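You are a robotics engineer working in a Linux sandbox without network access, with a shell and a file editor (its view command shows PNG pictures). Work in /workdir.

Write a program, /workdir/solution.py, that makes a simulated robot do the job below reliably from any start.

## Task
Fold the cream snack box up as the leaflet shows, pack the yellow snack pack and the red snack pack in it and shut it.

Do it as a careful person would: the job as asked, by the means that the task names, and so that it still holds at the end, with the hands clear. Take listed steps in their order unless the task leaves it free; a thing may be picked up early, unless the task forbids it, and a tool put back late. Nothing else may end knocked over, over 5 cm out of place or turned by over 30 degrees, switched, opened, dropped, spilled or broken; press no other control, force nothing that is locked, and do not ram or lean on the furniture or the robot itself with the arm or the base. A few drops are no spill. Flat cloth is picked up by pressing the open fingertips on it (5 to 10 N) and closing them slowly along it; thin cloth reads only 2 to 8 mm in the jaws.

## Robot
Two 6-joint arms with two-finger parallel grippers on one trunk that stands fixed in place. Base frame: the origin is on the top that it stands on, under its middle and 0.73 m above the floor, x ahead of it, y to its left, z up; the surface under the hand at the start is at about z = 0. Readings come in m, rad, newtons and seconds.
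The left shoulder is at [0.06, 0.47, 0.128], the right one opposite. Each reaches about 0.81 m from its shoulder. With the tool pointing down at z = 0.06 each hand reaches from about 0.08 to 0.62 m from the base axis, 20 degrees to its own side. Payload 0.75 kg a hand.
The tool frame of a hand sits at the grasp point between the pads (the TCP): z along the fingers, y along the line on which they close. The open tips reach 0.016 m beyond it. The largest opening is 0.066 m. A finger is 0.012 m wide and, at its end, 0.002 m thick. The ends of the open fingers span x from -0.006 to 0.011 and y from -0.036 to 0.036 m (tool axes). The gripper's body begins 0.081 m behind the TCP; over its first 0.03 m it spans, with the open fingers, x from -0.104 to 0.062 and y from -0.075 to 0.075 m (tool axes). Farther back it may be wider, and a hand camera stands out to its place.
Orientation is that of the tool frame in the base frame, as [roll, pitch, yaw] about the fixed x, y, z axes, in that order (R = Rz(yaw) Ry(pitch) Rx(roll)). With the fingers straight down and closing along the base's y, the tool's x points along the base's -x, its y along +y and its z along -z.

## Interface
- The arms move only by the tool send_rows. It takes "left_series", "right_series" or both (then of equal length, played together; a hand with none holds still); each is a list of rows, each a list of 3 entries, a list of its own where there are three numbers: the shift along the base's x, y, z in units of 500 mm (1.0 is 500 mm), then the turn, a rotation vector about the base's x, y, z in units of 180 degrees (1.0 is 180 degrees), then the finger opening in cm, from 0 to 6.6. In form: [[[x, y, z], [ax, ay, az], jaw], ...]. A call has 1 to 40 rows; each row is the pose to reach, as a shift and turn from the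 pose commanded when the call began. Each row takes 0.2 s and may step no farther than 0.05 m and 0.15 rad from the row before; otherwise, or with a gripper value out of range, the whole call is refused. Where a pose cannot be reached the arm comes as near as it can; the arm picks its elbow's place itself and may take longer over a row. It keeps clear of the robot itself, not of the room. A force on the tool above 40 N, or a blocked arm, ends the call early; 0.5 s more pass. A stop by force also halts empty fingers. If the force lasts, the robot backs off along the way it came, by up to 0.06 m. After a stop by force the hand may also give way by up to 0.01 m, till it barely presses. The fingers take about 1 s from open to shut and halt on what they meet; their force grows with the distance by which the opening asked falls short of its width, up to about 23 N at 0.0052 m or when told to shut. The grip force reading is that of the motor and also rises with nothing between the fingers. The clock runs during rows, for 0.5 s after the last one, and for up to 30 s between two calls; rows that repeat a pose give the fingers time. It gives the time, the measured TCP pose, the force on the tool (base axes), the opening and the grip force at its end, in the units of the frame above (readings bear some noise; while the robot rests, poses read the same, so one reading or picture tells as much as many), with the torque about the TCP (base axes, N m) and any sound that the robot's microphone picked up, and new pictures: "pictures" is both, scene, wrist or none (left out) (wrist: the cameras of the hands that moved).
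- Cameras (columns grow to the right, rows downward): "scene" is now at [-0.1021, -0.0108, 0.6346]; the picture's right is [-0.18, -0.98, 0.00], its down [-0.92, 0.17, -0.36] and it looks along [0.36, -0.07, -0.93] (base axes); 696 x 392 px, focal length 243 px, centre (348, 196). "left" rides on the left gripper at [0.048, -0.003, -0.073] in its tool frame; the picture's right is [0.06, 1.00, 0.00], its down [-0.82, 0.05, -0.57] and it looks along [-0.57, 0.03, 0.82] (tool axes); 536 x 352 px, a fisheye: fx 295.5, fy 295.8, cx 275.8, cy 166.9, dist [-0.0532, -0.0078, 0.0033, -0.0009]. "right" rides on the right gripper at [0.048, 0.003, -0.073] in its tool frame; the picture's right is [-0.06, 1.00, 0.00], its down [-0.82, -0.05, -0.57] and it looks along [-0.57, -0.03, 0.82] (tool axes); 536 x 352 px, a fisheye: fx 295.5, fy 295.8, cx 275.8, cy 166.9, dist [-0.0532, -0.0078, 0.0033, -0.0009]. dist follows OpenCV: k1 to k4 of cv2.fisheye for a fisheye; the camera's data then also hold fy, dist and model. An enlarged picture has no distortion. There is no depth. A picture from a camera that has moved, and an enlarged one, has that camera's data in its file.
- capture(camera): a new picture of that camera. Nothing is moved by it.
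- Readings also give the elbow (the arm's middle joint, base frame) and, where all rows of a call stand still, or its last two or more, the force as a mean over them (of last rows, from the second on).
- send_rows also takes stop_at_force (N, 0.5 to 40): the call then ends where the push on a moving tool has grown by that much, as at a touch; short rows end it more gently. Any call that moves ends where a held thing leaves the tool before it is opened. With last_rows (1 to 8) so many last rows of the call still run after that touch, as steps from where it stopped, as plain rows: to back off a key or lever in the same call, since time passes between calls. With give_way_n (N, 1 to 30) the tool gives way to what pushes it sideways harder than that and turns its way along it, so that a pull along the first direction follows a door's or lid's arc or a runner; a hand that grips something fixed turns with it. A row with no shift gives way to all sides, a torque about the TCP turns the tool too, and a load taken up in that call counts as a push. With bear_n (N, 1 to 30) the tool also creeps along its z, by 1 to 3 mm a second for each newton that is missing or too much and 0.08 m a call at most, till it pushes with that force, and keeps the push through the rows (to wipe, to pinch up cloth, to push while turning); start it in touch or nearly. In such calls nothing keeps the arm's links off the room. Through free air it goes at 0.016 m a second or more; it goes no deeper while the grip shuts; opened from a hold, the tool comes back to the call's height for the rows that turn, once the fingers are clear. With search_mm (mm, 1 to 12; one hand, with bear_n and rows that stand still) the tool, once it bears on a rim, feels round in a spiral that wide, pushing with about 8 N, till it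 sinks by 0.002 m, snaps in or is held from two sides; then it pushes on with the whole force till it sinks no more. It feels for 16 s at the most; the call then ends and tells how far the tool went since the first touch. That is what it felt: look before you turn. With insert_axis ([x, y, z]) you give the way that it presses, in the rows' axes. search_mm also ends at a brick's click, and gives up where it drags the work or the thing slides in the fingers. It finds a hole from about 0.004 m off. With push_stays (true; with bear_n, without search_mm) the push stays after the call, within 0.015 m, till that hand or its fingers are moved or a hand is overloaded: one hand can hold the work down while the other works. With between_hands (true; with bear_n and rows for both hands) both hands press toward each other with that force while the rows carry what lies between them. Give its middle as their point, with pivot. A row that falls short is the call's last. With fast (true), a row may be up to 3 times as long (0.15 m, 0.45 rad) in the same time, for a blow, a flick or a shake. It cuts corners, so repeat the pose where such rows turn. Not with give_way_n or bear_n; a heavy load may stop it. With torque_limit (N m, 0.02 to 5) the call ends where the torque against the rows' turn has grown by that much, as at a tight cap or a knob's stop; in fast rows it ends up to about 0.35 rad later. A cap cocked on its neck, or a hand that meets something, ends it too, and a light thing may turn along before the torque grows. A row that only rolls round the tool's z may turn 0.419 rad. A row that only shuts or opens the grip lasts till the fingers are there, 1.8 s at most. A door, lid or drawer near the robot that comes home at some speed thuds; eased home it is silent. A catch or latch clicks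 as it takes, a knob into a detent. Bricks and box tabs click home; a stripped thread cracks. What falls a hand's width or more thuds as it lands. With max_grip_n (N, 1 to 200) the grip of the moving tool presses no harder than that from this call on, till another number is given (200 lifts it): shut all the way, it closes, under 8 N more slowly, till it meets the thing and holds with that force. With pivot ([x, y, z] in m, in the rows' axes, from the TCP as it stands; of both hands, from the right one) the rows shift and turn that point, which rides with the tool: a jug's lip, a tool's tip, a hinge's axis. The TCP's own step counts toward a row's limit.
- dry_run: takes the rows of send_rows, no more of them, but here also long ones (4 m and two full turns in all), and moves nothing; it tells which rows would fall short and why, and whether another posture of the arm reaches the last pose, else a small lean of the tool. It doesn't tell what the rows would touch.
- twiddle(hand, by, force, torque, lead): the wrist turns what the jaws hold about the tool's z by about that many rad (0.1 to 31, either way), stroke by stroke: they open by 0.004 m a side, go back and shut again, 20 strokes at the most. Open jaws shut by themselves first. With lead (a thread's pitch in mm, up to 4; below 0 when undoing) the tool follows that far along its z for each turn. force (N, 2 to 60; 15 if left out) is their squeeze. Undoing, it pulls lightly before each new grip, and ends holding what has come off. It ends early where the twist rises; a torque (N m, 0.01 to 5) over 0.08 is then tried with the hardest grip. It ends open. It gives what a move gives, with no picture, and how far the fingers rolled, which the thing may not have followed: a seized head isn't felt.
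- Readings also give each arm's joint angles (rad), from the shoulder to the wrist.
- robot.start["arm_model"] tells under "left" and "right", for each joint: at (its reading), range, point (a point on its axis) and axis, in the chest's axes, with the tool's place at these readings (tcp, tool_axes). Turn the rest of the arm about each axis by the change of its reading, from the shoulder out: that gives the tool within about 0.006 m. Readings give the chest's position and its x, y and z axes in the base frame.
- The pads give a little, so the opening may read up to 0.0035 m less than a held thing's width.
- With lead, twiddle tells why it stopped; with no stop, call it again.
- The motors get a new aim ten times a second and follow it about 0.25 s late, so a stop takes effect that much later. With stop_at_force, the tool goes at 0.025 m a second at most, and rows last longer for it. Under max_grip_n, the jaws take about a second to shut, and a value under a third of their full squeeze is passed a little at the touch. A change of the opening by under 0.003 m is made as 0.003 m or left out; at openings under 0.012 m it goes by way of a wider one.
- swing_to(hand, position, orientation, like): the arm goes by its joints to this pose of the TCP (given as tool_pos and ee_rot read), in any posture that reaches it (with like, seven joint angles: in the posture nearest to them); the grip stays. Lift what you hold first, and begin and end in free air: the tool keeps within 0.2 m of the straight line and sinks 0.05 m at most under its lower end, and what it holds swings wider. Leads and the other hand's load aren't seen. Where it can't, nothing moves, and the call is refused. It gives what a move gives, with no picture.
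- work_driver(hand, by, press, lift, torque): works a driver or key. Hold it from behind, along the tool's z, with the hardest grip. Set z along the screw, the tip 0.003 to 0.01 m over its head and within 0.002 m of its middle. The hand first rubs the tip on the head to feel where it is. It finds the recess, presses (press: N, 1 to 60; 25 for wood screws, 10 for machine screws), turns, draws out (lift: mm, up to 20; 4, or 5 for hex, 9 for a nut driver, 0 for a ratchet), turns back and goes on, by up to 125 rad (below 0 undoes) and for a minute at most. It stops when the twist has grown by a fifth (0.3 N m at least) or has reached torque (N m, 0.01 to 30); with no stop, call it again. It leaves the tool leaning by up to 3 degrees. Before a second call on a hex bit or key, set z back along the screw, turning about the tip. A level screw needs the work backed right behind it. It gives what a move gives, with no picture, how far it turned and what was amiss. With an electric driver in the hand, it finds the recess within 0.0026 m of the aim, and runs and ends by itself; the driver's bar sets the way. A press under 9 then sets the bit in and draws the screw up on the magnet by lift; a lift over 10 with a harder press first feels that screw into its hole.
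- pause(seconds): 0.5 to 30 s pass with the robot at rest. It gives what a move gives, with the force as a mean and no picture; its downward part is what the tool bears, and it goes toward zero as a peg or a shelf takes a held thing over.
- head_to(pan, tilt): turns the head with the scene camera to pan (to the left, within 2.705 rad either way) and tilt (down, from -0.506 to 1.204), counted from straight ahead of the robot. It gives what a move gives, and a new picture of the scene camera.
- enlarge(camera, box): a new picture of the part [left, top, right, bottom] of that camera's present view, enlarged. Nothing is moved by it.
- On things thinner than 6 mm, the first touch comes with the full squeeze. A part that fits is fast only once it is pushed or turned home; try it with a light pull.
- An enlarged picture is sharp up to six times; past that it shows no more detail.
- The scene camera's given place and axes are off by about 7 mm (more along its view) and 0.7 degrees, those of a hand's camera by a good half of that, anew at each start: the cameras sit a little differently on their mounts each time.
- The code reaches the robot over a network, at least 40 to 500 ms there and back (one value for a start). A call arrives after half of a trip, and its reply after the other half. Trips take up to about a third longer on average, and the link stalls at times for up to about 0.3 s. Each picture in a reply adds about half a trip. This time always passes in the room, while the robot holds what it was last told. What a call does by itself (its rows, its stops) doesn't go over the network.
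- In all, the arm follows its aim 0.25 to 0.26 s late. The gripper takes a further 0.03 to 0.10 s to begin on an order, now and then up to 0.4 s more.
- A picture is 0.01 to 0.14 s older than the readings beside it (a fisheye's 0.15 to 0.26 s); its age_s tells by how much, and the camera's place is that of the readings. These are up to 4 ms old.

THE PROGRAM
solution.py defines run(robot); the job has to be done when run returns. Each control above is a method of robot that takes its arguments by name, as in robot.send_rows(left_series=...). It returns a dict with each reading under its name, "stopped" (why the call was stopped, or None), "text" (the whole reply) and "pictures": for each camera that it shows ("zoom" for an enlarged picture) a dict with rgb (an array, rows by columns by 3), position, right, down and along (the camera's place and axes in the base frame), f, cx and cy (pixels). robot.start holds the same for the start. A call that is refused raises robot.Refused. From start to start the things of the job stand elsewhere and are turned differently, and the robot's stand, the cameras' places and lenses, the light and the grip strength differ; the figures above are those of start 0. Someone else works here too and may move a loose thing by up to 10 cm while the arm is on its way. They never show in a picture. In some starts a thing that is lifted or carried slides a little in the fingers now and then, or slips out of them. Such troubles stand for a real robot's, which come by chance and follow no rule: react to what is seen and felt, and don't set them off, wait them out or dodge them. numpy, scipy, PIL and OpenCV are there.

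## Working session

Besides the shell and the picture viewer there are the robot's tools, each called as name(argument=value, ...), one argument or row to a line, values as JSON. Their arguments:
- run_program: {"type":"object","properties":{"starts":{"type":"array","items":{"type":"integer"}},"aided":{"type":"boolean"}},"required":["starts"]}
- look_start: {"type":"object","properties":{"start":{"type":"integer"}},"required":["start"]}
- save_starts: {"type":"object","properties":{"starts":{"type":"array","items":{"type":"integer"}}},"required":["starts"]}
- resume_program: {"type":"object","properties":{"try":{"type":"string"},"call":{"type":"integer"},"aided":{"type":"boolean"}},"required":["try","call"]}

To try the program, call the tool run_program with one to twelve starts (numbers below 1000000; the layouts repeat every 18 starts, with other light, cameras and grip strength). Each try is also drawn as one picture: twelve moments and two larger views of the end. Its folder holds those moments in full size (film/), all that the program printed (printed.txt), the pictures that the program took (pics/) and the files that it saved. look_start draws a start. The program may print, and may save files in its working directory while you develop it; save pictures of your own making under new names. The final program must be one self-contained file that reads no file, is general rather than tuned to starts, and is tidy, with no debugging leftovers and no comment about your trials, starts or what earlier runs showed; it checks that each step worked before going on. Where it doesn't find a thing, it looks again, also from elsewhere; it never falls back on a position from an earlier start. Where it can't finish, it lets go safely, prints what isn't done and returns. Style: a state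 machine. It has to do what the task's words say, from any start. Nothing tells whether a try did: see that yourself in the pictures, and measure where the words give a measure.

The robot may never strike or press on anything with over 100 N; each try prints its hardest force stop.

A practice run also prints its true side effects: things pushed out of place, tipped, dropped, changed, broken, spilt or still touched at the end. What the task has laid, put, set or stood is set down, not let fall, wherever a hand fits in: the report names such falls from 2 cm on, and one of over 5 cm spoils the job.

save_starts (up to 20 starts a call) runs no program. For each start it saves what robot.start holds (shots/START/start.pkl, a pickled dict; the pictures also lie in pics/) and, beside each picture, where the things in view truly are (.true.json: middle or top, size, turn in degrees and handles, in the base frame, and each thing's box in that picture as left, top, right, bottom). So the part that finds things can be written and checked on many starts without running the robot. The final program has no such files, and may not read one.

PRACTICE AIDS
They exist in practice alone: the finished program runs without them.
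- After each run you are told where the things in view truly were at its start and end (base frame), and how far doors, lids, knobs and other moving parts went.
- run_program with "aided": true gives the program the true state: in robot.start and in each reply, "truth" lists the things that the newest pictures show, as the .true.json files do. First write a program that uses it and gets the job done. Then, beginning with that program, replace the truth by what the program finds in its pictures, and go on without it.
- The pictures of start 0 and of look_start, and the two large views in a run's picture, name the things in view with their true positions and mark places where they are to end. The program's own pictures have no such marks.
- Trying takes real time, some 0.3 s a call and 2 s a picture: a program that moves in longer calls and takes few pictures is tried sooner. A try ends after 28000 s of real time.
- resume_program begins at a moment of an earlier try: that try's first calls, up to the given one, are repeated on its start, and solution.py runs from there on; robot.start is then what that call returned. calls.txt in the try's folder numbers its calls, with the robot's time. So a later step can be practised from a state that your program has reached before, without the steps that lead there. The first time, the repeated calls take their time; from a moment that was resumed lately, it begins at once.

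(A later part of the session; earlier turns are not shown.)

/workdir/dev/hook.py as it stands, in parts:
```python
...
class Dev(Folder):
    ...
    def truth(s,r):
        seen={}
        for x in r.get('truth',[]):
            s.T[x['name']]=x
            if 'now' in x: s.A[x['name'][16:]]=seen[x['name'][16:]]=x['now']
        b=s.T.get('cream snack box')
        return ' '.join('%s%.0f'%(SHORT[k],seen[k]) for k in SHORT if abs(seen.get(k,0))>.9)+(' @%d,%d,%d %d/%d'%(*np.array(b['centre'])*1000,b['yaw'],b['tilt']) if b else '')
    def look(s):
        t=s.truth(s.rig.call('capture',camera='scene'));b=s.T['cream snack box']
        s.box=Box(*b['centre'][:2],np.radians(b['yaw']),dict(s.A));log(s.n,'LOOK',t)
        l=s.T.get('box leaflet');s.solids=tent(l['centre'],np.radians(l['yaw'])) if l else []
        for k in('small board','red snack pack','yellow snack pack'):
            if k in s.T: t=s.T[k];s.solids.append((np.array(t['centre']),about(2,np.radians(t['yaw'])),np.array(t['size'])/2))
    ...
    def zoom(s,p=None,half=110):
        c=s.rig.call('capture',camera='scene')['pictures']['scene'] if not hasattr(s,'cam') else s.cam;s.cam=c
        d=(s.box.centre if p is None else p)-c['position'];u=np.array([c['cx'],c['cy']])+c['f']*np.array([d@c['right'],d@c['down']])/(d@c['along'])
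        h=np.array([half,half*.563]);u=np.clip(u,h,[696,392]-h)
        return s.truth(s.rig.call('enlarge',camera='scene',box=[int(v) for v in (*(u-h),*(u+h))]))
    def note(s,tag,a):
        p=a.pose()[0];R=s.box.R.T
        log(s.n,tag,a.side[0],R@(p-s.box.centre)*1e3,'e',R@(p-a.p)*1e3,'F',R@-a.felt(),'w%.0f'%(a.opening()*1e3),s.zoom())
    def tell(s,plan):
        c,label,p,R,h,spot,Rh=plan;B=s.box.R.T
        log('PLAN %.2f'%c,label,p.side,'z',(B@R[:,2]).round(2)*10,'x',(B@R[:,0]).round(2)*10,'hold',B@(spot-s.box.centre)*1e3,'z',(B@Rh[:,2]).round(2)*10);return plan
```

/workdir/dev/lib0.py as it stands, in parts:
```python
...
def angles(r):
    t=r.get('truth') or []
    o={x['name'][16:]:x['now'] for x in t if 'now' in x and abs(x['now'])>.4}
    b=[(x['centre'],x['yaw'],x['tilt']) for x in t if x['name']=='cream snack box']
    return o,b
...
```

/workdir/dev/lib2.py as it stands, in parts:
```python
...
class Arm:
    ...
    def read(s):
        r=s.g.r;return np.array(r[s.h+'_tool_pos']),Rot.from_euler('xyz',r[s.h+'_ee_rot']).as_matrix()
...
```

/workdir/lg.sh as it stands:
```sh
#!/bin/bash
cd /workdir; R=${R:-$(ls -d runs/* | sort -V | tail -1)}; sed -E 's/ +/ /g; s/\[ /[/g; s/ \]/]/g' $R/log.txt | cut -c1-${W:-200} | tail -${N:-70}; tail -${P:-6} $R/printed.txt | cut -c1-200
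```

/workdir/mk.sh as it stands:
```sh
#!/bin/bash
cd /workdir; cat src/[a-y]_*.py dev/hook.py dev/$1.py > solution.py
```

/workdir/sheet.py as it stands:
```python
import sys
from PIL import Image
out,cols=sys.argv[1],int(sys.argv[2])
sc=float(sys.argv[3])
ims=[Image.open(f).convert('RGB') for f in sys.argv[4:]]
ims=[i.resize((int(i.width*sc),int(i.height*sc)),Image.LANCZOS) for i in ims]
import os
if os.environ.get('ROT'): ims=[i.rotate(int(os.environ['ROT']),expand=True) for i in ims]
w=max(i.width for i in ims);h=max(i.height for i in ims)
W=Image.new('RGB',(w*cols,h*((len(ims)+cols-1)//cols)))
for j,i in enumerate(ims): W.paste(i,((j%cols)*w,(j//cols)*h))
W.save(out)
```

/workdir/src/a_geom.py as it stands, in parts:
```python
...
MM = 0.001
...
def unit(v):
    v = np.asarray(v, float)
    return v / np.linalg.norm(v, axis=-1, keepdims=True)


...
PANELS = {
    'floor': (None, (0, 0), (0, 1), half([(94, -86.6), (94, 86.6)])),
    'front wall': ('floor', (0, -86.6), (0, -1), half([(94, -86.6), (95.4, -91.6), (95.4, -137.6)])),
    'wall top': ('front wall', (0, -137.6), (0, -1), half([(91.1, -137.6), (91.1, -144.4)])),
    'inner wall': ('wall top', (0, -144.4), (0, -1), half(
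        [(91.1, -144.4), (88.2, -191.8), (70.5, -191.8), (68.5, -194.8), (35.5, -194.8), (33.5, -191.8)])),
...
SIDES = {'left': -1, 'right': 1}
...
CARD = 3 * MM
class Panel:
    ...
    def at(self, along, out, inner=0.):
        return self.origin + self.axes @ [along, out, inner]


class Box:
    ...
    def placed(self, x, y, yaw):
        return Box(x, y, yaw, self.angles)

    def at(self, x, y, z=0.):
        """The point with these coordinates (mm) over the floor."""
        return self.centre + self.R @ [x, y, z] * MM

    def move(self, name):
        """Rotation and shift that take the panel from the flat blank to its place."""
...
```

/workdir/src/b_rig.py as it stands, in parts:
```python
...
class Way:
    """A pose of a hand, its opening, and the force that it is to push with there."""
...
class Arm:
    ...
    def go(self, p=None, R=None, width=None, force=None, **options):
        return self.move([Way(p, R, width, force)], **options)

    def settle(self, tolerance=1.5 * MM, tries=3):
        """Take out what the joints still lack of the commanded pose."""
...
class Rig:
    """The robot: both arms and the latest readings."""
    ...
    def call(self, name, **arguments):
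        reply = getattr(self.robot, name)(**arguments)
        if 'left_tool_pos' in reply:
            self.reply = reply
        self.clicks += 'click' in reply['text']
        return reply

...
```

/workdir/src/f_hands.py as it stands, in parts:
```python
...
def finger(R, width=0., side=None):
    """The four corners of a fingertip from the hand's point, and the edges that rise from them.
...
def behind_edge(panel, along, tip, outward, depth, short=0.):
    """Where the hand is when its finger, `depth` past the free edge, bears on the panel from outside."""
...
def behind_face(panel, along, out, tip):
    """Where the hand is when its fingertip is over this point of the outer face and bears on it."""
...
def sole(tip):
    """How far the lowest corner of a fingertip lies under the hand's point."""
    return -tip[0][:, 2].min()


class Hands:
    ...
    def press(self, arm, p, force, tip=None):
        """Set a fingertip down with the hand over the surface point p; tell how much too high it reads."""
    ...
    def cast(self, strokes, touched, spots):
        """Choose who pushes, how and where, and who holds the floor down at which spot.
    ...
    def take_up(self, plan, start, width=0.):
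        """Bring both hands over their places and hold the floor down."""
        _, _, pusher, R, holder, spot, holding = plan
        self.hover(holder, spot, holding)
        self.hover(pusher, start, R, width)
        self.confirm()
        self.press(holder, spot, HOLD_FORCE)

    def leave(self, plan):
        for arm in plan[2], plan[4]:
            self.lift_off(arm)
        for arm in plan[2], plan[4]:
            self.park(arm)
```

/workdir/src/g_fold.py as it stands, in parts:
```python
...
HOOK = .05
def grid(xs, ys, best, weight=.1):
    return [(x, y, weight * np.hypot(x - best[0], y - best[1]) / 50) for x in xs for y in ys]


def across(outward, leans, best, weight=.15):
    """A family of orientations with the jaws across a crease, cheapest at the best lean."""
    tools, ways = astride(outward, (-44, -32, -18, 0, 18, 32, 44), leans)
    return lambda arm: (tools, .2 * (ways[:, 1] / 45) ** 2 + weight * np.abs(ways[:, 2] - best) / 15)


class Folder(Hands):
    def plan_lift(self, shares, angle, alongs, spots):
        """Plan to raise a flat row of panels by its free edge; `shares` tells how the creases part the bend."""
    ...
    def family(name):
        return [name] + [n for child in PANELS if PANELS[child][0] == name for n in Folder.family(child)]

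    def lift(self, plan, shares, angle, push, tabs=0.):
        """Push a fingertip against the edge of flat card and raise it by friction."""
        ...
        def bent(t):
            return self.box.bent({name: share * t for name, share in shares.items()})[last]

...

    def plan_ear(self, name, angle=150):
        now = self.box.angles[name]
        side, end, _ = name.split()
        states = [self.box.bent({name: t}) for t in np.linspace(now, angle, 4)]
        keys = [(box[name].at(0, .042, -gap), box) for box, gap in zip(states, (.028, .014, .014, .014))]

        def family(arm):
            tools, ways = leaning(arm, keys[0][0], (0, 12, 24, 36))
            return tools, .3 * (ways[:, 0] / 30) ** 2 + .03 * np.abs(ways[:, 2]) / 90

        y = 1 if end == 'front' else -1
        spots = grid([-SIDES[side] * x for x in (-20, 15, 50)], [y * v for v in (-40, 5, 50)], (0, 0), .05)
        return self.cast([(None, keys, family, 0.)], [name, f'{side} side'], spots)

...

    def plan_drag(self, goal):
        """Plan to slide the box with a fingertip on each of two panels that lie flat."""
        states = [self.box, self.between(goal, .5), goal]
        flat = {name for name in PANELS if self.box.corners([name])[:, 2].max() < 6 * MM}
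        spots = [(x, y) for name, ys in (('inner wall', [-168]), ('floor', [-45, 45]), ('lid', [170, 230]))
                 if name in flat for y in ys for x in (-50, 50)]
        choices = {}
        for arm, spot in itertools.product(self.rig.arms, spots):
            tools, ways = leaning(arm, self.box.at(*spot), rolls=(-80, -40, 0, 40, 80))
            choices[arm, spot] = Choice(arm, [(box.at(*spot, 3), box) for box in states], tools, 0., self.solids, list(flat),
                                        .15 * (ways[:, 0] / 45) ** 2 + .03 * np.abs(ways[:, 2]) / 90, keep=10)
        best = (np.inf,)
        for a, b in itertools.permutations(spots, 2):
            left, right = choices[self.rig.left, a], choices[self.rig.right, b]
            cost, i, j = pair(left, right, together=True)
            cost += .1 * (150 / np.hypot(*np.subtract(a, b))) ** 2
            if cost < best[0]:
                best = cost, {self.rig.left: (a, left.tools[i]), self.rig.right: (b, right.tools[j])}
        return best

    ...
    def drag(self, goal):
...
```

```bash
cd /workdir && python - <<'E'
import re
s=open('dev/hook.py').read()
s=s.replace("""        t=s.truth(s.rig.call('capture',camera='scene'));b=s.T['cream snack box']
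""","""        r=s.rig.call('capture',camera='scene');s.cam=r['pictures']['scene'];s.truth(r);t=s.zoom(np.array(s.T['cream snack box']['centre']),140);b=s.T['cream snack box']
""")
open('dev/hook.py','w').write(s)
E
tail -22 runs/037_start6/calls.txt | cut -c1-120; N=30 ./lg.sh
```

```text
98 205.7 s send_rows
99 207.1 s send_rows
100 208.8 s send_rows
101 208.9 s enlarge
102 210.9 s send_rows
103 210.9 s enlarge
104 212.7 s send_rows
105 212.7 s enlarge
106 214.3 s send_rows
107 214.3 s enlarge
108 224.9 s pause
109 225.0 s enlarge
110 227.6 s send_rows
111 229.1 s send_rows
112 231.1 s send_rows
113 235.7 s send_rows
114 238.4 s send_rows
115 239.2 s swing_to
116 243.8 s send_rows
117 245.0 s send_rows
118 245.8 s swing_to
119 245.8 s capture
1 LOOK LS8 @171,-155,2 178/0
6 LOOK LS8 @171,-155,2 178/0
PLAN 0.61 0.045 right z [1.3 -3.1 -9.4] x [-0.4 -9.5 3.1] hold [15. 0. 3.] z [-0.9 4.9 -8.7]
14 fold37 r [-106.5 41.6 27.1] e [3.4 2.3 -1.7] F [9.9 2.2 0.] w52 LS35 @169,-156,2 177/0
17 fold72 r [-83.2 41.2 40.1] e [0.1 1.9 1.3] F [6.2 0.5 -2.3] w51 LS69 @168,-156,2 177/0
19 fold107 r [-60. 40.2 40.2] e [1.1 0.9 1.] F [5.2 0.4 -3.8] w51 LS100 @168,-156,2 177/0
21 fold137 r [-42.7 39.8 30.6] e [2.7 0.5 0.5] F [3.1 1.5 -4.3] w50 LS134 @168,-156,2 177/0
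23 held r [-42.1 39.8 29.9] e [3.3 0.5 -0.2] F [4.4 2.5 -4.2] w50 LS135 @168,-156,2 177/0
34 LOOK LS80 @168,-154,2 177/0
PLAN 0.10 -0.045 right z [-1.4 0. -9.9] x [-0. 10. 0.] hold [-15. -0. 3.] z [1.4 4.8 -8.7]
41 pushed r [117.4 38.7 3.] e [-3.6 -0.3 0.8] F [-16.7 1.7 -8.8] w53 LS80 @168,-154,2 177/0
43 lift r [108.6 41.3 28.3] e [-6.3 2.3 0.4] F [-13.5 -2.8 -1.6] w53 LS79 RS30 @171,-154,2 178/0
54 LOOK LS79 @171,-153,2 178/0
PLAN 0.17 -0.045 right z [-3.1 0. -9.5] x [0. 10. 0.] hold [-15. -0. 3.] z [1.4 4.8 -8.7]
61 fold54 r [84.3 42.2 36.] e [-11.1 3.2 1.] F [-0.6 -0. 2.1] w50 LS79 RS9 @171,-153,2 178/0
63 fold84 r [68. 40.3 46.] e [-7.7 1.3 2.3] F [-0.2 0.5 1.8] w50 LS79 RS9 @171,-153,2 178/0
65 fold114 r [51.2 40.1 42.8] e [-6.5 1.1 1.4] F [-0.8 -0.1 -0.9] w50 LS79 RS9 @171,-153,2 178/0
67 fold139 r [41. 42.6 30.5] e [-4.3 3.6 -2.3] F [0.7 -0.5 -0.6] w50 LS79 RS9 @171,-153,2 178/0
69 held r [40.5 43.5 28.9] e [-4.8 4.5 -3.9] F [-0. 0.4 -0.4] w50 LS79 RS9 @171,-153,2 178/0
80 LOOK LS79 @171,-153,2 178/0
```

```bash
cd /workdir && ./mk.sh e19; grep -n "capture\|swing" runs/037_start6/calls.txt | tail -12
```

```text
44:44 81.4 s swing_to
45:45 81.5 s capture
54:54 104.4 s capture
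69:69 136.0 s swing_to
72:72 142.1 s swing_to
73:73 142.2 s capture
89:89 180.1 s swing_to
92:92 186.7 s swing_to
93:93 186.7 s capture
115:115 239.2 s swing_to
118:118 245.8 s swing_to
119:119 245.8 s capture
```

resume_program(
  try="037_start6",
  call=119,
  aided=true,
)

```text
start 6: the program crashed; ended at 499 s after 136 calls; force stops 0; side effects: order box is still touched; picture: runs/038_start6/film.png
truly, at the start (base frame, m): cream snack box middle [0.135, -0.14, 0.002], turned -180.0 degrees; yellow snack pack middle [0.164, 0.227, 0.02], turned -94.0 degrees; cream snack box inside top [0.135, -0.142, 0.003], turned -180.0 degrees; red snack pack middle [0.16, 0.133, 0.02], turned -90.0 degrees; box leaflet middle [0.461, -0.215, 0.133], turned -86.0 degrees; cream snack box left side middle [0.255, -0.139, 0.002], turned to 0.0 degrees (shut 90.0, open 0.0); cream snack box left back ear middle [0.255, -0.251, 0.002], turned to 0.0 degrees (shut 90.0, open 0.0); cream snack box left front ear middle [0.254, -0.027, 0.002], turned to -0.0 degrees (shut 90.0, open 0.0); small board middle [0.162, 0.18, 0.005], turned -92.0 degrees; cream snack box back wall middle [0.135, -0.252, 0.002], turned to -0.0 degrees (shut 90.0, open 0.0); cream snack box front wall middle [0.135, -0.028, 0.002], turned to -0.0 degrees (shut 90.0, open 0.0); cream snack box inner wall middle [0.134, 0.03, 0.002], turned to -0.0 degrees (shut 90.0, open 0.0); cream snack box left lid wing middle [0.245, -0.362, 0.002], turned to 0.0 degrees (shut 90.0, open 0.0); cream snack box wall top middle [0.135, 0.001, 0.002], turned to -0.0 degrees (shut 90.0, open 0.0); cream snack box lid middle [0.136, -0.359, 0.002], turned to 0.0 degrees (shut 90.0, open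 0.0); cream snack box right side middle [0.015, -0.14, 0.002], turned to 0.0 degrees (shut 90.0, open 0.0)
truly, at the end (base frame, m): cream snack box middle [0.177, -0.153, 0.001], turned 179.0 degrees; yellow snack pack middle [0.164, 0.227, 0.02], turned -94.0 degrees; cream snack box inside top [0.177, -0.155, 0.003], turned 179.0 degrees; red snack pack middle [0.16, 0.133, 0.02], turned -90.0 degrees; cream snack box back wall middle [0.174, -0.265, 0.001], turned to 0.1 degrees (shut 90.0, open 0.0); cream snack box right front ear middle [0.081, -0.038, 0.027], turned to -1.2 degrees (shut 90.0, open 0.0); cream snack box left side middle [0.278, -0.155, 0.026], turned to 73.5 degrees (shut 90.0, open 0.0); cream snack box left back ear middle [0.275, -0.267, 0.026], turned to 0.5 degrees (shut 90.0, open 0.0); cream snack box right side middle [0.079, -0.151, 0.027], turned to 80.5 degrees (shut 90.0, open 0.0); cream snack box right back ear middle [0.076, -0.263, 0.027], turned to 0.3 degrees (shut 90.0, open 0.0); cream snack box left front ear middle [0.253, -0.065, 0.034], turned to 76.0 degrees (shut 90.0, open 0.0); cream snack box lid middle [0.172, -0.372, 0.002], turned to -0.1 degrees (shut 90.0, open 0.0); cream snack box front wall middle [0.18, -0.041, 0.002], turned to 0.6 degrees (shut 90.0, open 0.0); cream snack box wall top middle [0.18, -0.012, 0.002], turned to -0.1 degrees (shut 90.0, open 0.0); cream snack box inner wall middle [0.181, 0.016, 0.002], turned to 0.0 degrees (shut 90.0, open 0.0); cream snack box left lid wing middle [0.281, -0.378, 0.002], turned to 0.1 degrees (shut 90.0, open 0.0)
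truly, parts that move: cream snack box left side turns from 90 (shut) to 0 (open) degrees: 0 at the start, 0 to 137.3 on the way, 73.5 at the end; cream snack box left back ear turns from 90 (shut) to 0 (open) degrees: 0 at the start, -4.7 to 12.4 on the way, 0.5 at the end; cream snack box left front ear turns from 90 (shut) to 0 (open) degrees: -0 at the start, -4.7 to 141.8 on the way, 76 at the end; cream snack box back wall turns from 90 (shut) to 0 (open) degrees: -0 at the start, -8.7 to 0.3 on the way, 0.1 at the end; cream snack box front wall turns from 90 (shut) to 0 (open) degrees: -0 at the start, -0 to 2.1 on the way, 0.6 at the end; cream snack box inner wall turns from 90 (shut) to 0 (open) degrees: -0 at the start, -0 to 0.1 on the way, 0 at the end; cream snack box left lid wing turns from 90 (shut) to 0 (open) degrees: 0 at the start, 0 to 0.1 on the way, 0.1 at the end; cream snack box wall top turns from 90 (shut) to 0 (open) degrees: -0 at the start, -0.1 to -0 on the way, -0.1 at the end
Traceback (most recent call last):
  File "solution.py", line 843, in run
    f.fold_ear(f.tell(f.plan_ear(name)),name,150);f.look()
    ~~~~~~~~~~^^^^^^^^^^^^^^^^^^^^^^^^^^^^^^^^^^^
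  File "solution.py", line 724, in fold_ear
    pusher.go(start)
    ~~~~~~~~~^^^^^^^
  File "solution.py", line 272, in go
    return self.move([Way(p, R, width, force)], **options)
           ~~~~~~~~~^^^^^^^^^^^^^^^^^^^^^^^^^^^^^^^^^^^^^^
  File "solution.py", line 269, in move
    return self.rig.move({self: ways}, **options)
           ~~~~~~~~~~~~~^^^^^^^^^^^^^^^^^^^^^^^^^
  File "solution.py", line 326, in move
    raise Retry(reply['stopped'] or 'a pose was out of reach')
<run_path>.Retry: a pose was out of reach
```

```bash
cd /workdir && N=60 P=0 ./lg.sh
```

```text
2 LOOK LS79 @171,-153,2 178/0
8 LOOK LS79 @171,-153,2 178/0
PLAN 0.19 0.045 right z [2.9 -3.1 -9.] x [-1. -9.5 2.9] hold [15. 0. 3.] z [-0.9 4.9 -8.7]
15 fold94 r [-66.7 39.5 44.4] e [3.7 0.2 -1.4] F [3.1 1. -0.6] w50 LS97 RS9 @171,-153,2 178/0
17 fold109 r [-55. 39.9 42.1] e [6.3 0.6 -2.2] F [4.8 2.3 -0.3] w50 LS116 RS9 @171,-153,2 178/0
19 fold124 r [-48.9 40.2 38.5] e [4.2 0.9 -2.1] F [5.9 2.2 0.2] w51 LS127 RS9 @171,-153,2 178/0
21 fold139 r [-44.9 40.3 35.] e [1. 1. 0.3] F [4.3 0.7 -5.4] w50 LS135 RS9 LF-2 LB-2 @171,-153,2 178/0
23 held r [-44.2 40.2 34.7] e [1.7 0.9 -0.] F [5.6 1.1 -4.2] w51 LS136 RS9 LF-4 LB-4 @171,-153,2 178/0
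34 LOOK LS81 LB-1 @171,-152,2 178/0
PLAN 0.17 -0.045 right z [-2.8 0. -9.6] x [0. 10. 0.] hold [-15. -0. 3.] z [1.4 4.8 -8.7]
42 fold39 r [106.8 40.3 29.] e [-1.3 1.3 -1.5] F [-7.6 0.6 3.8] w52 LS81 RS37 LF-1 RF-3 LB-1 @172,-153,2 178/0
44 fold74 r [80.5 38.2 40.4] e [-1.2 -0.8 -0.1] F [-4.8 0.9 -0.3] w51 LS81 RS70 LF-1 RF-1 LB-1 @174,-153,2 179/0
46 fold109 r [60.5 37.9 42.6] e [-0.1 -1.1 1.9] F [-5.4 2.1 -0.7] w51 LS81 RS101 LF-1 RF-1 LB-1 @174,-153,2 179/0
48 fold139 r [43.5 38.3 31.9] e [-1.6 -0.7 0.9] F [-2. 1.7 -7.2] w50 LS81 RS135 LF-1 RF-1 LB-1 RB-1 @174,-153,1 179/0
50 held r [43.4 38.7 31.6] e [-1.7 -0.3 0.5] F [-2.4 1.8 -7.1] w50 LS81 RS136 LF-1 RF-3 LB-1 RB-3 @174,-153,1 179/0
62 LOOK LS81 LB-1 @174,-152,2 179/0
PLAN 0.11 None right z [0. 0. -10.] x [1.8 9.8 0.] hold [15. -50. 3.] z [-0.5 2.5 -9.7]
67 ear r [-91.1 128.9 23.8] e [-1.2 -0.8 1.4] F [3.5 1.5 1.2] w0 LS96 RS80 LF-1 RF-1 LB12 RB-1 @174,-153,2 179/0
69 ear r [-69.9 101.8 32.6] e [-12. 4.1 5.1] F [5.9 -7.2 -4.6] w0 LS128 RS80 LF-2 RF-1 LB11 RB-1 F2 B-7 L5 @173,-152,4 179/2
71 ear r [-69.3 58.7 30.6] e [-7.3 -0.6 3.8] F [-0.1 -2.8 -0.9] w0 LS133 RS80 LF-1 RF-1 LB-1 RB-1 F1 @173,-153,2 179/0
74 held r [-66. 58.8 28.9] e [-4.1 -0.5 2.1] F [6.5 0.1 -4.1] w0 LS137 RS80 LF-5 RF-1 LB-5 RB-1 F1 @173,-153,2 178/0
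84 LOOK LS82 @168,-154,2 175/0
PLAN 0.09 None right z [0. 0. -10.] x [-2.3 9.7 0.] hold [-15. -50. 3.] z [-0.8 2.5 -9.7]
91 ear r [89.5 128.2 23.4] e [-0.6 -1.4 1.] F [-2.7 0.8 1.4] w0 LS82 RS98 LF-1 RF-1 RB13 @168,-154,2 175/0
93 ear r [69.2 102.6 27.7] e [10.9 4.2 -0.1] F [-10.2 -9.8 -5.7] w0 LS82 RS126 LF-1 RF-2 RB14 F2 B-9 L7 @172,-153,4 177/2
95 ear r [68.1 57.6 28.8] e [5.7 -1.8 1.6] F [-1.5 -2.2 -1.7] w0 LS82 RS127 LF-1 RF-1 @176,-152,2 177/0
98 held r [63.8 59.1 27.4] e [1.5 -0.3 0.3] F [-2.6 1.5 -1.9] w0 LS82 RS133 LF-1 RF-1 @176,-152,2 177/0
109 LOOK LS82 @177,-153,2 179/0
PLAN 0.16 None left z [0.1 2.1 -9.8] x [-8. -5.9 -1.3] hold [15. 50. 3.] z [0.5 -2.5 -9.7]
115 ear l [-83.4 -120.3 23.5] e [0.8 1.3 0.3] F [3. -4. 0.4] w0 LS88 RS80 LF30 RF-1 @177,-153,1 179/0
117 ear l [-61.4 -93.8 29.3] e [-3.9 0.1 2.2] F [-1.6 4.6 -0.4] w0 LS89 RS80 LF84 RF-1 @177,-153,1 179/0
119 ear l [-72.2 -57.2 27.9] e [-8.3 -2.2 1.7] F [-1.6 5.6 0.6] w0 LS75 RS80 LF142 RF-1 @177,-153,1 179/0
122 held l [-63.8 -54.6 24.7] e [0.1 0.3 -1.4] F [2.2 -4. 0.8] w0 LS74 RS80 LF134 RF-1 @177,-153,1 179/0
132 LOOK LS74 @177,-153,2 179/0
PLAN 2.87 None left z [5.1 2.9 -8.1] x [8.6 -2.5 4.5] hold [-15. 50. 3.] z [0.2 -2.6 -9.7]
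TEXT 136 left hand out of reach, approached as far as the arm can: row 1 (row 1: the arm would meet the robot's body; short by 0.003 m and 0.0 rad)
```

View /workdir/runs/038_start6/film.png

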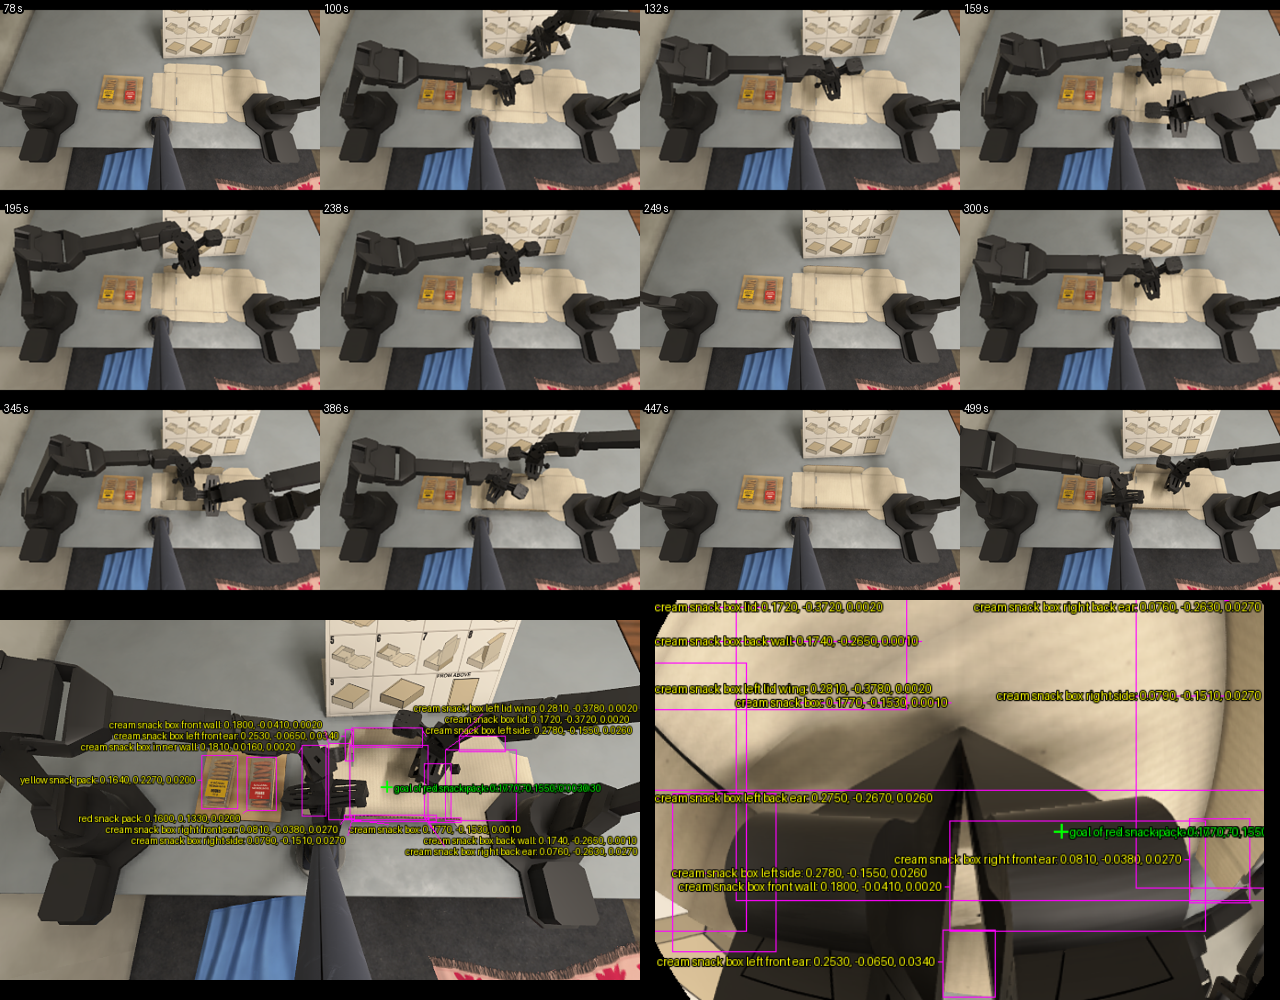

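```bash
cd /workdir && python - <<'E'
s=open('src/g_fold.py').read()
a=s.index("    def plan_ear(");b=s.index("    def plan_drag(")
s=s[:a]+'''    def plan_ear(self, name, angle=145):
        now = self.box.angles[name]
        side, end, _ = name.split()
        states = [self.box.bent({name: t}) for t in np.linspace(now, angle, 4)]
        strokes = []
        for facing in (5, 25):
            outward = unit(-self.box.bent({name: facing})[name].inner * [1, 1, 0])
            keys = [(box[name].at(0, .042, -gap) * [1, 1, 0] + Z * .018 - outward * HOOK / 2, box)
                    for box, gap in zip(states, (.014, .008, .014, .02))]
            strokes.append((outward, keys, across(outward, (0, 8, 16), 4), HOOK))
        y = 1 if end == 'front' else -1
        spots = grid([-SIDES[side] * x for x in (-20, 15, 50)], [y * v for v in (-40, 5, 50)], (0, 0), .05)
        return self.cast(strokes, [name, f'{side} side'], spots)

    def fold_ear(self, plan, name, angle):
        """Carry an ear round its upright crease, pushing low so that the side stays as it stands."""
        _, outward, pusher, R, *_ = plan
        now, tip = self.box.angles[name], finger(R, HOOK, outward)

        def way(t, force):
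            panel = self.box.bent({name: t})[name]
            up = np.sign(panel.along[2])
            slant = R[:, 2] @ panel.out / -R[2, 2]
            p = behind_face(panel, -up * 13 * MM, np.clip(.042 + .014 * slant, .03, .05), tip)
            return Way(p + Z * max(0, 11 * MM + sole(tip) - p[2]), force=panel.inner * force)

        start = way(now, 0).p - self.box[name].inner * 12 * MM
        self.take_up(plan, start, HOOK)
        pusher.go(start)
        for part in np.array_split(np.arange(now, angle + 1, 7.5), 5):
            pusher.move([way(t, np.interp(t - now, (0, 20, 150), (0, 1.5, 4))) for t in part], step=None)
            self.note('ear%d' % part[-1], pusher)
        pusher.settle(2.5 * MM, 2)
        self.rig.call('pause', seconds=5)
        self.note('held', pusher)
        pusher.move([way(t, 0) for t in np.linspace(angle, 60, 10)], step=None)
        self.leave(plan)

'''+s[b:]
open('src/g_fold.py','w').write(s)
s=open('dev/hook.py').read()
s=s.replace("s.cam=r['pictures']['scene'];s.truth(r);t=s.zoom(np.array(s.T['cream snack box']['centre']),140);b=","s.cam=r['pictures']['scene'];s.truth(r);s.zoom(np.array(s.T['cream snack box']['centre']),110);t=s.state();b=")
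s=s.replace("""        b=s.T.get('cream snack box')
        return ' '""","""        return s.state(seen)
    def state(s,seen=None):
        b=s.T.get('cream snack box');seen=s.A if seen is None else seen
        return ' '""")
open('dev/hook.py','w').write(s)
E
cat > dev/e20.py <<'E'
def run(robot):
    f=Dev(Rig(robot));f.start(True)
    for name in ('left back ear','right back ear'):
        f.fold_ear(f.tell(f.plan_ear(name)),name,145);f.look()
    f.drag(f.box.placed(.2,-.2,np.radians(170)));f.look()
    for name in ('left front ear','right front ear'):
        f.fold_ear(f.tell(f.plan_ear(name)),name,145);f.look()
E
./mk.sh e20; sed -n 178,183p runs/038_start6/calls.txt
```

```text
178 364.6 s send_rows
179 365.4 s swing_to
180 365.4 s capture
181 365.5 s enlarge
182 372.1 s send_rows
183 376.3 s send_rows
```

resume_program(
  try="038_start6",
  call=180,
  aided=true,
)

```text
start 6: the program ran to its end; ended at 586 s after 132 calls; force stops 0; side effects: none; picture: runs/039_start6/film.png
truly, at the start (base frame, m): cream snack box middle [0.135, -0.14, 0.002], turned -180.0 degrees; yellow snack pack middle [0.164, 0.227, 0.02], turned -94.0 degrees; cream snack box inside top [0.135, -0.142, 0.003], turned -180.0 degrees; red snack pack middle [0.16, 0.133, 0.02], turned -90.0 degrees; box leaflet middle [0.461, -0.215, 0.133], turned -86.0 degrees; cream snack box left side middle [0.255, -0.139, 0.002], turned to 0.0 degrees (shut 90.0, open 0.0); cream snack box left back ear middle [0.255, -0.251, 0.002], turned to 0.0 degrees (shut 90.0, open 0.0); cream snack box left front ear middle [0.254, -0.027, 0.002], turned to -0.0 degrees (shut 90.0, open 0.0); small board middle [0.162, 0.18, 0.005], turned -92.0 degrees; cream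 snack box back wall middle [0.135, -0.252, 0.002], turned to -0.0 degrees (shut 90.0, open 0.0); cream snack box front wall middle [0.135, -0.028, 0.002], turned to -0.0 degrees (shut 90.0, open 0.0); cream snack box inner wall middle [0.134, 0.03, 0.002], turned to -0.0 degrees (shut 90.0, open 0.0); cream snack box left lid wing middle [0.245, -0.362, 0.002], turned to 0.0 degrees (shut 90.0, open 0.0); cream snack box wall top middle [0.135, 0.001, 0.002], turned to -0.0 degrees (shut 90.0, open 0.0); cream snack box lid middle [0.136, -0.359, 0.002], turned to 0.0 degrees (shut 90.0, open 0.0); cream snack box right side middle [0.015, -0.14, 0.002], turned to 0.0 degrees (shut 90.0, open 0.0)
truly, at the end (base frame, m): cream snack box middle [0.195, -0.196, 0.002], turned 172.0 degrees; yellow snack pack middle [0.164, 0.227, 0.02], turned -94.0 degrees; cream snack box inside top [0.195, -0.198, 0.003], turned 172.0 degrees; red snack pack middle [0.16, 0.133, 0.02], turned -90.0 degrees; cream snack box left lid wing middle [0.272, -0.432, 0.002], turned to 0.1 degrees (shut 90.0, open 0.0); box leaflet middle [0.461, -0.215, 0.133], turned -86.0 degrees; cream snack box left back ear middle [0.256, -0.294, 0.033], turned to 78.6 degrees (shut 90.0, open 0.0); cream snack box lid middle [0.165, -0.413, 0.002], turned to -0.0 degrees (shut 90.0, open 0.0); cream snack box lid flap middle [0.15, -0.515, 0.002], turned to 0.2 degrees (shut 90.0, open 0.0); cream snack box left side middle [0.295, -0.21, 0.026], turned to 74.9 degrees (shut 90.0, open 0.0); cream snack box back wall middle [0.18, -0.307, 0.002], turned to 0.0 degrees (shut 90.0, open 0.0); cream snack box right back ear middle [0.109, -0.274, 0.034], turned to 78.2 degrees (shut 90.0, open 0.0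)
truly, parts that move: cream snack box left side turns from 90 (shut) to 0 (open) degrees: 0 at the start, 0 to 136.4 on the way, 74.9 at the end; cream snack box left back ear turns from 90 (shut) to 0 (open) degrees: 0 at the start, -3.8 to 140.7 on the way, 78.6 at the end; cream snack box left front ear turns from 90 (shut) to 0 (open) degrees: -0 at the start, -3.8 to 139.3 on the way, 78.8 at the end; cream snack box back wall turns from 90 (shut) to 0 (open) degrees: -0 at the start, -0 to 0.3 on the way, 0 at the end; cream snack box front wall turns from 90 (shut) to 0 (open) degrees: -0 at the start, -0 to 0.3 on the way, 0.1 at the end; cream snack box inner wall turns from 90 (shut) to 0 (open) degrees: -0 at the start, -0 to 0.1 on the way, 0.1 at the end; cream snack box left lid wing turns from 90 (shut) to 0 (open) degrees: 0 at the start, 0 to 0.1 on the way, 0.1 at the end; cream snack box wall top turns from 90 (shut) to 0 (open) degrees: -0 at the start, -0.1 to -0 on the way, -0.1 at the end
```

```bash
cd /workdir && N=60 P=0 ./lg.sh
```

```text
2 LOOK LS81 LB-1 @174,-152,2 179/0
8 LOOK LS81 LB-1 @174,-152,2 179/0
PLAN 0.12 [0.9 -0.4 -0.] right z [1.3 -0.6 -9.9] x [4.3 9. 0.] hold [15. -50. 3.] z [-1.7 2. -9.7]
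13 ear21 r [-61. 111.6 19.7] e [0.2 -0.2 -0.1] F [1.5 2.2 1.1] w50 LS81 RS80 LF-1 RF-1 LB20 RB-1 @174,-153,2 179/0
15 ear51 r [-45.6 102.9 22.9] e [0.3 -0.7 0.7] F [2.5 2.2 1.3] w50 LS81 RS80 LF-1 RF-1 LB46 RB-1 @174,-153,2 179/0
17 ear81 r [-35.8 90. 26.1] e [-0.9 -2.3 2.2] F [-0.8 -2. 1.] w50 LS83 RS80 LF-1 RF-1 LB75 RB-1 @174,-153,2 179/0
19 ear111 r [-30.9 71.3 27.4] e [-2.3 -2. 2.4] F [-1.1 -2.4 -0.4] w50 LS84 RS80 LF-1 RF-1 LB108 RB-1 @174,-153,2 179/0
21 ear141 r [-33.5 52.9 27.9] e [-3.8 -0.8 3.2] F [-1.9 -2.8 0.2] w50 LS83 RS80 LF-1 RF-1 LB141 RB-1 @174,-153,2 179/0
24 held r [-29.8 54.2 24.9] e [-0.1 0.5 0.1] F [0.2 -0.4 -1.3] w50 LS81 RS80 LF-1 RF-1 LB137 RB-1 @174,-153,2 179/0
34 LOOK LS77 RS80 LF-1 RF-1 LB79 RB-1 @174,-152,2 179/0
PLAN 0.14 [-0.9 -0.4 -0.] right z [0. 0. -10.] x [-4.3 9. 0.] hold [-50. -50. 3.] z [0.6 2.5 -9.7]
41 ear21 r [62.5 112.5 16.7] e [-0.8 -0.3 0.7] F [-1.5 -1.1 1.] w50 LS77 RS81 LF-1 RF-1 LB79 RB22 @174,-152,2 179/0
43 ear51 r [49. 106.8 19.3] e [-0.3 0.3 1.] F [-2.6 -3. -0.5] w50 LS77 RS86 LF-1 RF-1 LB79 RB40 @174,-152,2 179/0
45 ear81 r [38.1 92.8 21.8] e [1.1 -1.9 1.4] F [-0.6 -1.7 0.1] w50 LS77 RS86 LF-1 RF-1 LB79 RB72 @174,-152,2 179/0
47 ear111 r [30.9 71.8 22.6] e [0.4 -2.4 1.1] F [-1.1 -2.4 -1.6] w50 LS77 RS88 LF-1 RF-1 LB79 RB108 @174,-152,2 179/0
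49 ear141 r [35.2 50.9 22.2] e [1.9 -2.1 1.1] F [-0.7 -2.7 -0.6] w50 LS77 RS82 LF-1 RF-1 LB79 RB139 @174,-152,2 179/0
52 held r [34.6 52.1 20.6] e [1.3 -0.9 -0.5] F [-0.4 0.1 -2.1] w50 LS77 RS78 LF-1 RF-1 LB79 RB136 @174,-152,2 179/0
64 LOOK LS77 RS78 LF-1 RF-1 LB79 RB136 @174,-152,2 179/0
77 LOOK LS77 RS78 LF-1 RF-1 LB79 RB78 @195,-196,2 172/0
PLAN 0.24 [1. 0.3 -0.] left z [-2.3 4.8 -8.5] x [3.7 -7.7 -5.3] hold [15. 50. 3.] z [0. 0. -10.]
82 ear21 l [-69.4 -105.6 14.3] e [-0.1 -0.6 -1.] F [3.3 -3.4 0.3] w50 LS82 RS76 LF15 RF-1 LB79 RB78 @195,-196,1 172/0
84 ear51 l [-53.9 -97.5 17.1] e [-1. -1.3 -1.9] F [-0.2 1.2 1.8] w50 LS84 RS76 LF38 RF-1 LB79 RB78 @195,-196,1 172/0
86 ear81 l [-44.2 -83.9 22.8] e [-2.1 -0.1 1.4] F [-0.3 4.3 0.5] w50 LS80 RS76 LF70 RF-1 LB79 RB78 @195,-196,1 172/0
88 ear111 l [-39.2 -63.4 24.7] e [-2.4 0.8 2.] F [-1.5 4.9 0.] w50 LS79 RS76 LF106 RF-1 LB79 RB78 @195,-196,1 172/0
90 ear141 l [-48. -44.5 22.6] e [-5. -2.8 1.3] F [-2.6 5.1 -0.6] w50 LS75 RS76 LF138 RF-1 LB79 RB78 @196,-196,1 172/0
94 held l [-43.3 -43. 20.5] e [-0.4 -1.4 -0.8] F [0.3 -1.4 0.8] w50 LS75 RS76 LF136 RF-1 LB79 RB78 @196,-196,1 172/0
105 LOOK LS75 RS76 LF136 RF-1 LB79 RB78 @196,-196,2 172/0
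PLAN 0.14 [-1. 0.2 -0.] left z [0.3 3.1 -9.5] x [-0.9 -9.5 -3.1] hold [-50. 5. 3.] z [2.3 -1.2 -9.7]
110 ear21 l [68.6 -117.9 16.5] e [0.6 0.6 1.4] F [-2.7 3.8 0.1] w50 LS75 RS83 LF79 RF10 LB79 RB78 @196,-196,2 172/0
112 ear51 l [52.4 -110.8 19.9] e [1.5 1. 0.5] F [-1.9 3.9 0.3] w50 LS75 RS84 LF79 RF37 LB79 RB78 @196,-196,2 172/0
114 ear81 l [41. -93.9 23.6] e [3.8 1.5 0.9] F [-1.9 4.3 0.3] w50 LS75 RS81 LF79 RF72 LB79 RB78 @196,-196,2 172/0
116 ear111 l [36.4 -72.7 24.7] e [3.7 1.7 0.8] F [-0.7 4.9 -0.2] w50 LS75 RS78 LF79 RF106 LB79 RB78 @196,-196,2 172/0
118 ear141 l [48.6 -50. 22.3] e [9.9 3.2 -0.1] F [-1.1 5.1 -0.1] w50 LS75 RS75 LF79 RF146 LB79 RB78 @196,-196,2 172/0
122 held l [39.3 -52.3 22.] e [0.6 0.8 -0.4] F [1.7 -3.4 0.5] w50 LS75 RS74 LF79 RF134 LB79 RB78 @196,-196,2 172/0
132 LOOK LS75 RS74 LF79 RF134 LB79 RB78 @195,-196,2 172/0
```

```bash
cd /workdir && ls runs/039_start6/pics | tail -6; tail -3 runs/039_start6/calls.txt; python sheet.py pics/a.png 2 1 $(ls runs/039_start6/pics/*.png | tail -2)
```

```text
348_zoom.json
348_zoom.png
356_scene.json
356_scene.png
357_zoom.json
357_zoom.png
310 585.7 s swing_to
311 585.7 s capture
312 585.8 s enlarge
```

View /workdir/pics/a.png

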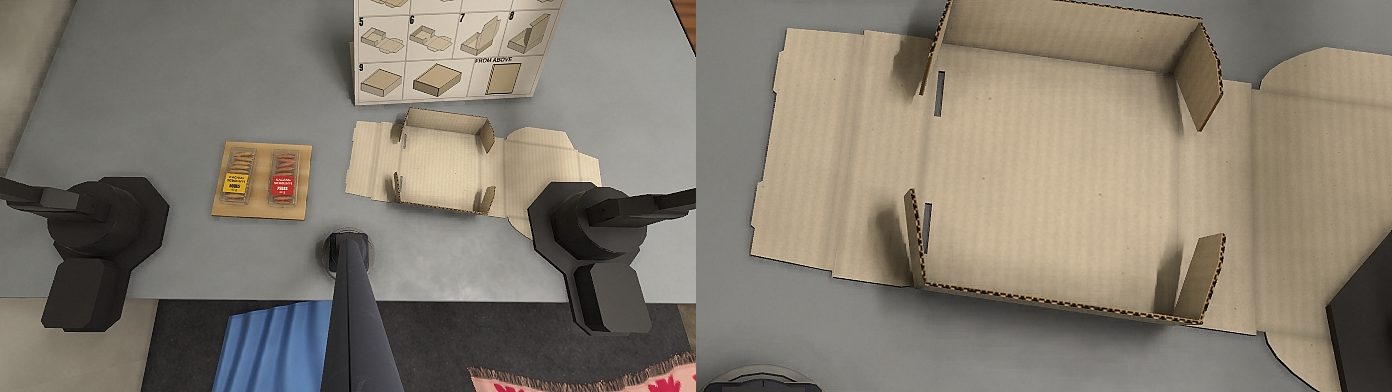

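```bash
cd /workdir
python - <<'E'
s=open('src/g_fold.py').read()
a=s.index("    def plan_drag(")
s=s[:a]+'''    def through(self, names, keys, step=5):
        """The box at short steps while the named creases go from their present angles through the keys."""
        keys = np.array([[self.box.angles[name] for name in names], *keys], float)
        rows = [np.linspace(a, b, int(np.abs(b - a).sum() / step) + 2)[1:] for a, b in zip(keys, keys[1:])]
        return [self.box.bent(dict(zip(names, row))) for row in np.vstack([keys[:1], *rows])]

    def plan_raise(self, names, keys, alongs, spots):
        last, states = names[-1], self.through(names, keys)
        outward = self.box.R @ np.r_[PANELS[last][2], 0]
        picks = [states[i] for i in np.linspace(0, len(states) - 1, 4).astype(int)]
        strokes = [(along, [(box[last].at(along, box[last].high[1] - .01) + outward * (gap - HOOK / 2), box)
                            for box, gap in zip(picks, (.018, .008, .004, 0))], across(outward, (8, 16), 14), HOOK)
                   for along in alongs]
        return self.cast(strokes, self.family(names[0]), spots)

    def raise_up(self, plan, names, keys, lever, short=0.):
        """Hook a finger under an edge that stands a little and carry it up and over."""
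        _, along, pusher, R, holder, *_ = plan
        last, states = names[-1], self.through(names, keys)
        outward = self.box.R @ np.r_[PANELS[last][2], 0]
        tip = finger(R, HOOK, outward)
        edge = self.box[last]
        first = min(edge.at(0, edge.high[1] - short, -CARD / 2)[2], 16 * MM)
        now = sum(self.box.angles[name] for name in names)

        def way(box, load=1.):
            panel, t = box[last], sum(box.angles[name] for name in names)
            p = behind_edge(panel, along, tip, outward, np.interp(t, (45, 75), (first, 16 * MM)), short)
            push = .4 / np.interp(t, *lever)
            force = panel.inner * push * np.interp(t - now, (0, 20), (.25, 1)) - panel.out * push * np.interp(t, (40, 90), (1.4, 0))
            return Way(p + rise, force=force * load)

        rise = np.zeros(3)
        start = way(self.box).p + outward * 10 * MM
        self.take_up(plan, start, HOOK)
        if first < 14 * MM:
            rise = Z * self.press(pusher, start * [1, 1, 0], 5, tip)
            pusher.go(way(self.box).p + outward * 4 * MM, force=-outward * 6 - Z * 2)
        else:
            pusher.go(start)
        self.note('hooked', pusher)
        for part in np.array_split(states, 7):
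            pusher.move([way(box) for box in part], step=None)
            self.note('raise%s' % [int(part[-1].angles[n]) for n in names], pusher)
        self.rig.call('pause', seconds=5)
        self.note('held', pusher)
        back = states[:len(states) // 2:-2]
        pusher.move([way(box, load) for box, load in zip(back, np.linspace(.6, 0, len(back)))], step=None)
        self.leave(plan)

'''+s[a:]
open('src/g_fold.py','w').write(s)
E
cat > dev/e21.py <<'E'
FRONT=['front wall','wall top','inner wall']
def run(robot):
    f=Dev(Rig(robot));f.A.update({'left side':75,'right side':74,'left front ear':79,'right front ear':78,'left back ear':79,'right back ear':78});f.start(True)
    sh=dict(zip(FRONT,(1,.45,.4)))
    spots=grid((-30,0,30),(-30,10,50),(0,10))
    f.lift(f.tell(f.plan_lift(sh,21,(0,),spots)),sh,21,16,3*MM);f.look()
    if f.box.angles['front wall']<1: return
    keys=[(30,8,8),(90,10,10),(90,35,35)]
    f.raise_up(f.tell(f.plan_raise(FRONT,keys,(0,),spots)),FRONT,keys,((100,130),(.09,.04)),3*MM);f.look()
E
./mk.sh e21
```

```text
(no output)
```

resume_program(
  try="039_start6",
  call=311,
  aided=true,
)

```text
start 6: the program ran to its end; ended at 623 s after 25 calls; force stops 0; side effects: none; picture: runs/040_start6/film.png
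truly, at the start (base frame, m): cream snack box middle [0.135, -0.14, 0.002], turned -180.0 degrees; yellow snack pack middle [0.164, 0.227, 0.02], turned -94.0 degrees; cream snack box inside top [0.135, -0.142, 0.003], turned -180.0 degrees; red snack pack middle [0.16, 0.133, 0.02], turned -90.0 degrees; box leaflet middle [0.461, -0.215, 0.133], turned -86.0 degrees; cream snack box left side middle [0.255, -0.139, 0.002], turned to 0.0 degrees (shut 90.0, open 0.0); cream snack box left back ear middle [0.255, -0.251, 0.002], turned to 0.0 degrees (shut 90.0, open 0.0); cream snack box left front ear middle [0.254, -0.027, 0.002], turned to -0.0 degrees (shut 90.0, open 0.0); small board middle [0.162, 0.18, 0.005], turned -92.0 degrees; cream snack box back wall middle [0.135, -0.252, 0.002], turned to -0.0 degrees (shut 90.0, open 0.0); cream snack box front wall middle [0.135, -0.028, 0.002], turned to -0.0 degrees (shut 90.0, open 0.0); cream snack box inner wall middle [0.134, 0.03, 0.002], turned to -0.0 degrees (shut 90.0, open 0.0); cream snack box left lid wing middle [0.245, -0.362, 0.002], turned to 0.0 degrees (shut 90.0, open 0.0); cream snack box wall top middle [0.135, 0.001, 0.002], turned to -0.0 degrees (shut 90.0, open 0.0); cream snack box lid middle [0.136, -0.359, 0.002], turned to 0.0 degrees (shut 90.0, open 0.0); cream snack box right side middle [0.015, -0.14, 0.002], turned to 0.0 degrees (shut 90.0, open 0.0)
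truly, at the end (base frame, m): cream snack box middle [0.195, -0.196, 0.002], turned 172.0 degrees; yellow snack pack middle [0.164, 0.227, 0.02], turned -94.0 degrees; cream snack box inside top [0.195, -0.198, 0.003], turned 172.0 degrees; red snack pack middle [0.16, 0.133, 0.02], turned -90.0 degrees; cream snack box left lid wing middle [0.272, -0.432, 0.002], turned to 0.1 degrees (shut 90.0, open 0.0); box leaflet middle [0.461, -0.215, 0.133], turned -86.0 degrees; cream snack box left back ear middle [0.256, -0.295, 0.033], turned to 78.6 degrees (shut 90.0, open 0.0); cream snack box lid middle [0.164, -0.413, 0.002], turned to 0.0 degrees (shut 90.0, open 0.0); cream snack box lid flap middle [0.15, -0.515, 0.002], turned to 0.2 degrees (shut 90.0, open 0.0); cream snack box left side middle [0.295, -0.21, 0.026], turned to 74.9 degrees (shut 90.0, open 0.0); cream snack box back wall middle [0.179, -0.307, 0.002], turned to -0.0 degrees (shut 90.0, open 0.0); cream snack box right back ear middle [0.109, -0.274, 0.034], turned to 78.1 degrees (shut 90.0, open 0.0)
truly, parts that move: cream snack box left side turns from 90 (shut) to 0 (open) degrees: 0 at the start, 0 to 84.5 on the way, 74.9 at the end; cream snack box left back ear turns from 90 (shut) to 0 (open) degrees: 0 at the start, -1 to 140.7 on the way, 78.6 at the end; cream snack box left front ear turns from 90 (shut) to 0 (open) degrees: -0 at the start, -1 to 139.3 on the way, 78.7 at the end; cream snack box back wall turns from 90 (shut) to 0 (open) degrees: -0 at the start, -0 to 0.1 on the way, -0 at the end; cream snack box front wall turns from 90 (shut) to 0 (open) degrees: -0 at the start, -0 to 0.2 on the way, 0 at the end; cream snack box inner wall turns from 90 (shut) to 0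 (open) degrees: -0 at the start, -1.6 to 0.1 on the way, -1.5 at the end; cream snack box left lid wing turns from 90 (shut) to 0 (open) degrees: 0 at the start, 0 to 0.1 on the way, 0.1 at the end; cream snack box wall top turns from 90 (shut) to 0 (open) degrees: -0 at the start, -0.1 to 2.8 on the way, 2.8 at the end
```

```bash
cd /workdir && N=60 P=0 ./lg.sh
```

```text
2 LOOK LS75 RS74 LF79 RF78 LB79 RB78 @195,-196,2 172/0
8 LOOK LS75 RS74 LF79 RF78 LB79 RB78 @195,-196,2 172/0
PLAN 0.01 0 left z [0. 1.4 -9.9] x [10. -0. 0.] hold [0. 10. 3.] z [0. 0. -10.]
13 pushed l [9.2 -165. 1.4] e [3.2 2.8 0.3] F [-1.9 13.9 -1.3] w52 LS75 RS73 LF79 RF76 LB79 RB78 @195,-196,2 172/0
15 lift l [20.5 -135.6 62.] e [14.5 18.3 9.2] F [-1.9 3.6 -0.1] w50 LS75 RS73 LF79 RF76 LB79 RB78 T3 I-2 @195,-196,2 172/0
25 LOOK LS75 RS73 LF79 RF76 LB79 RB78 T3 I-2 @195,-196,2 172/0
```

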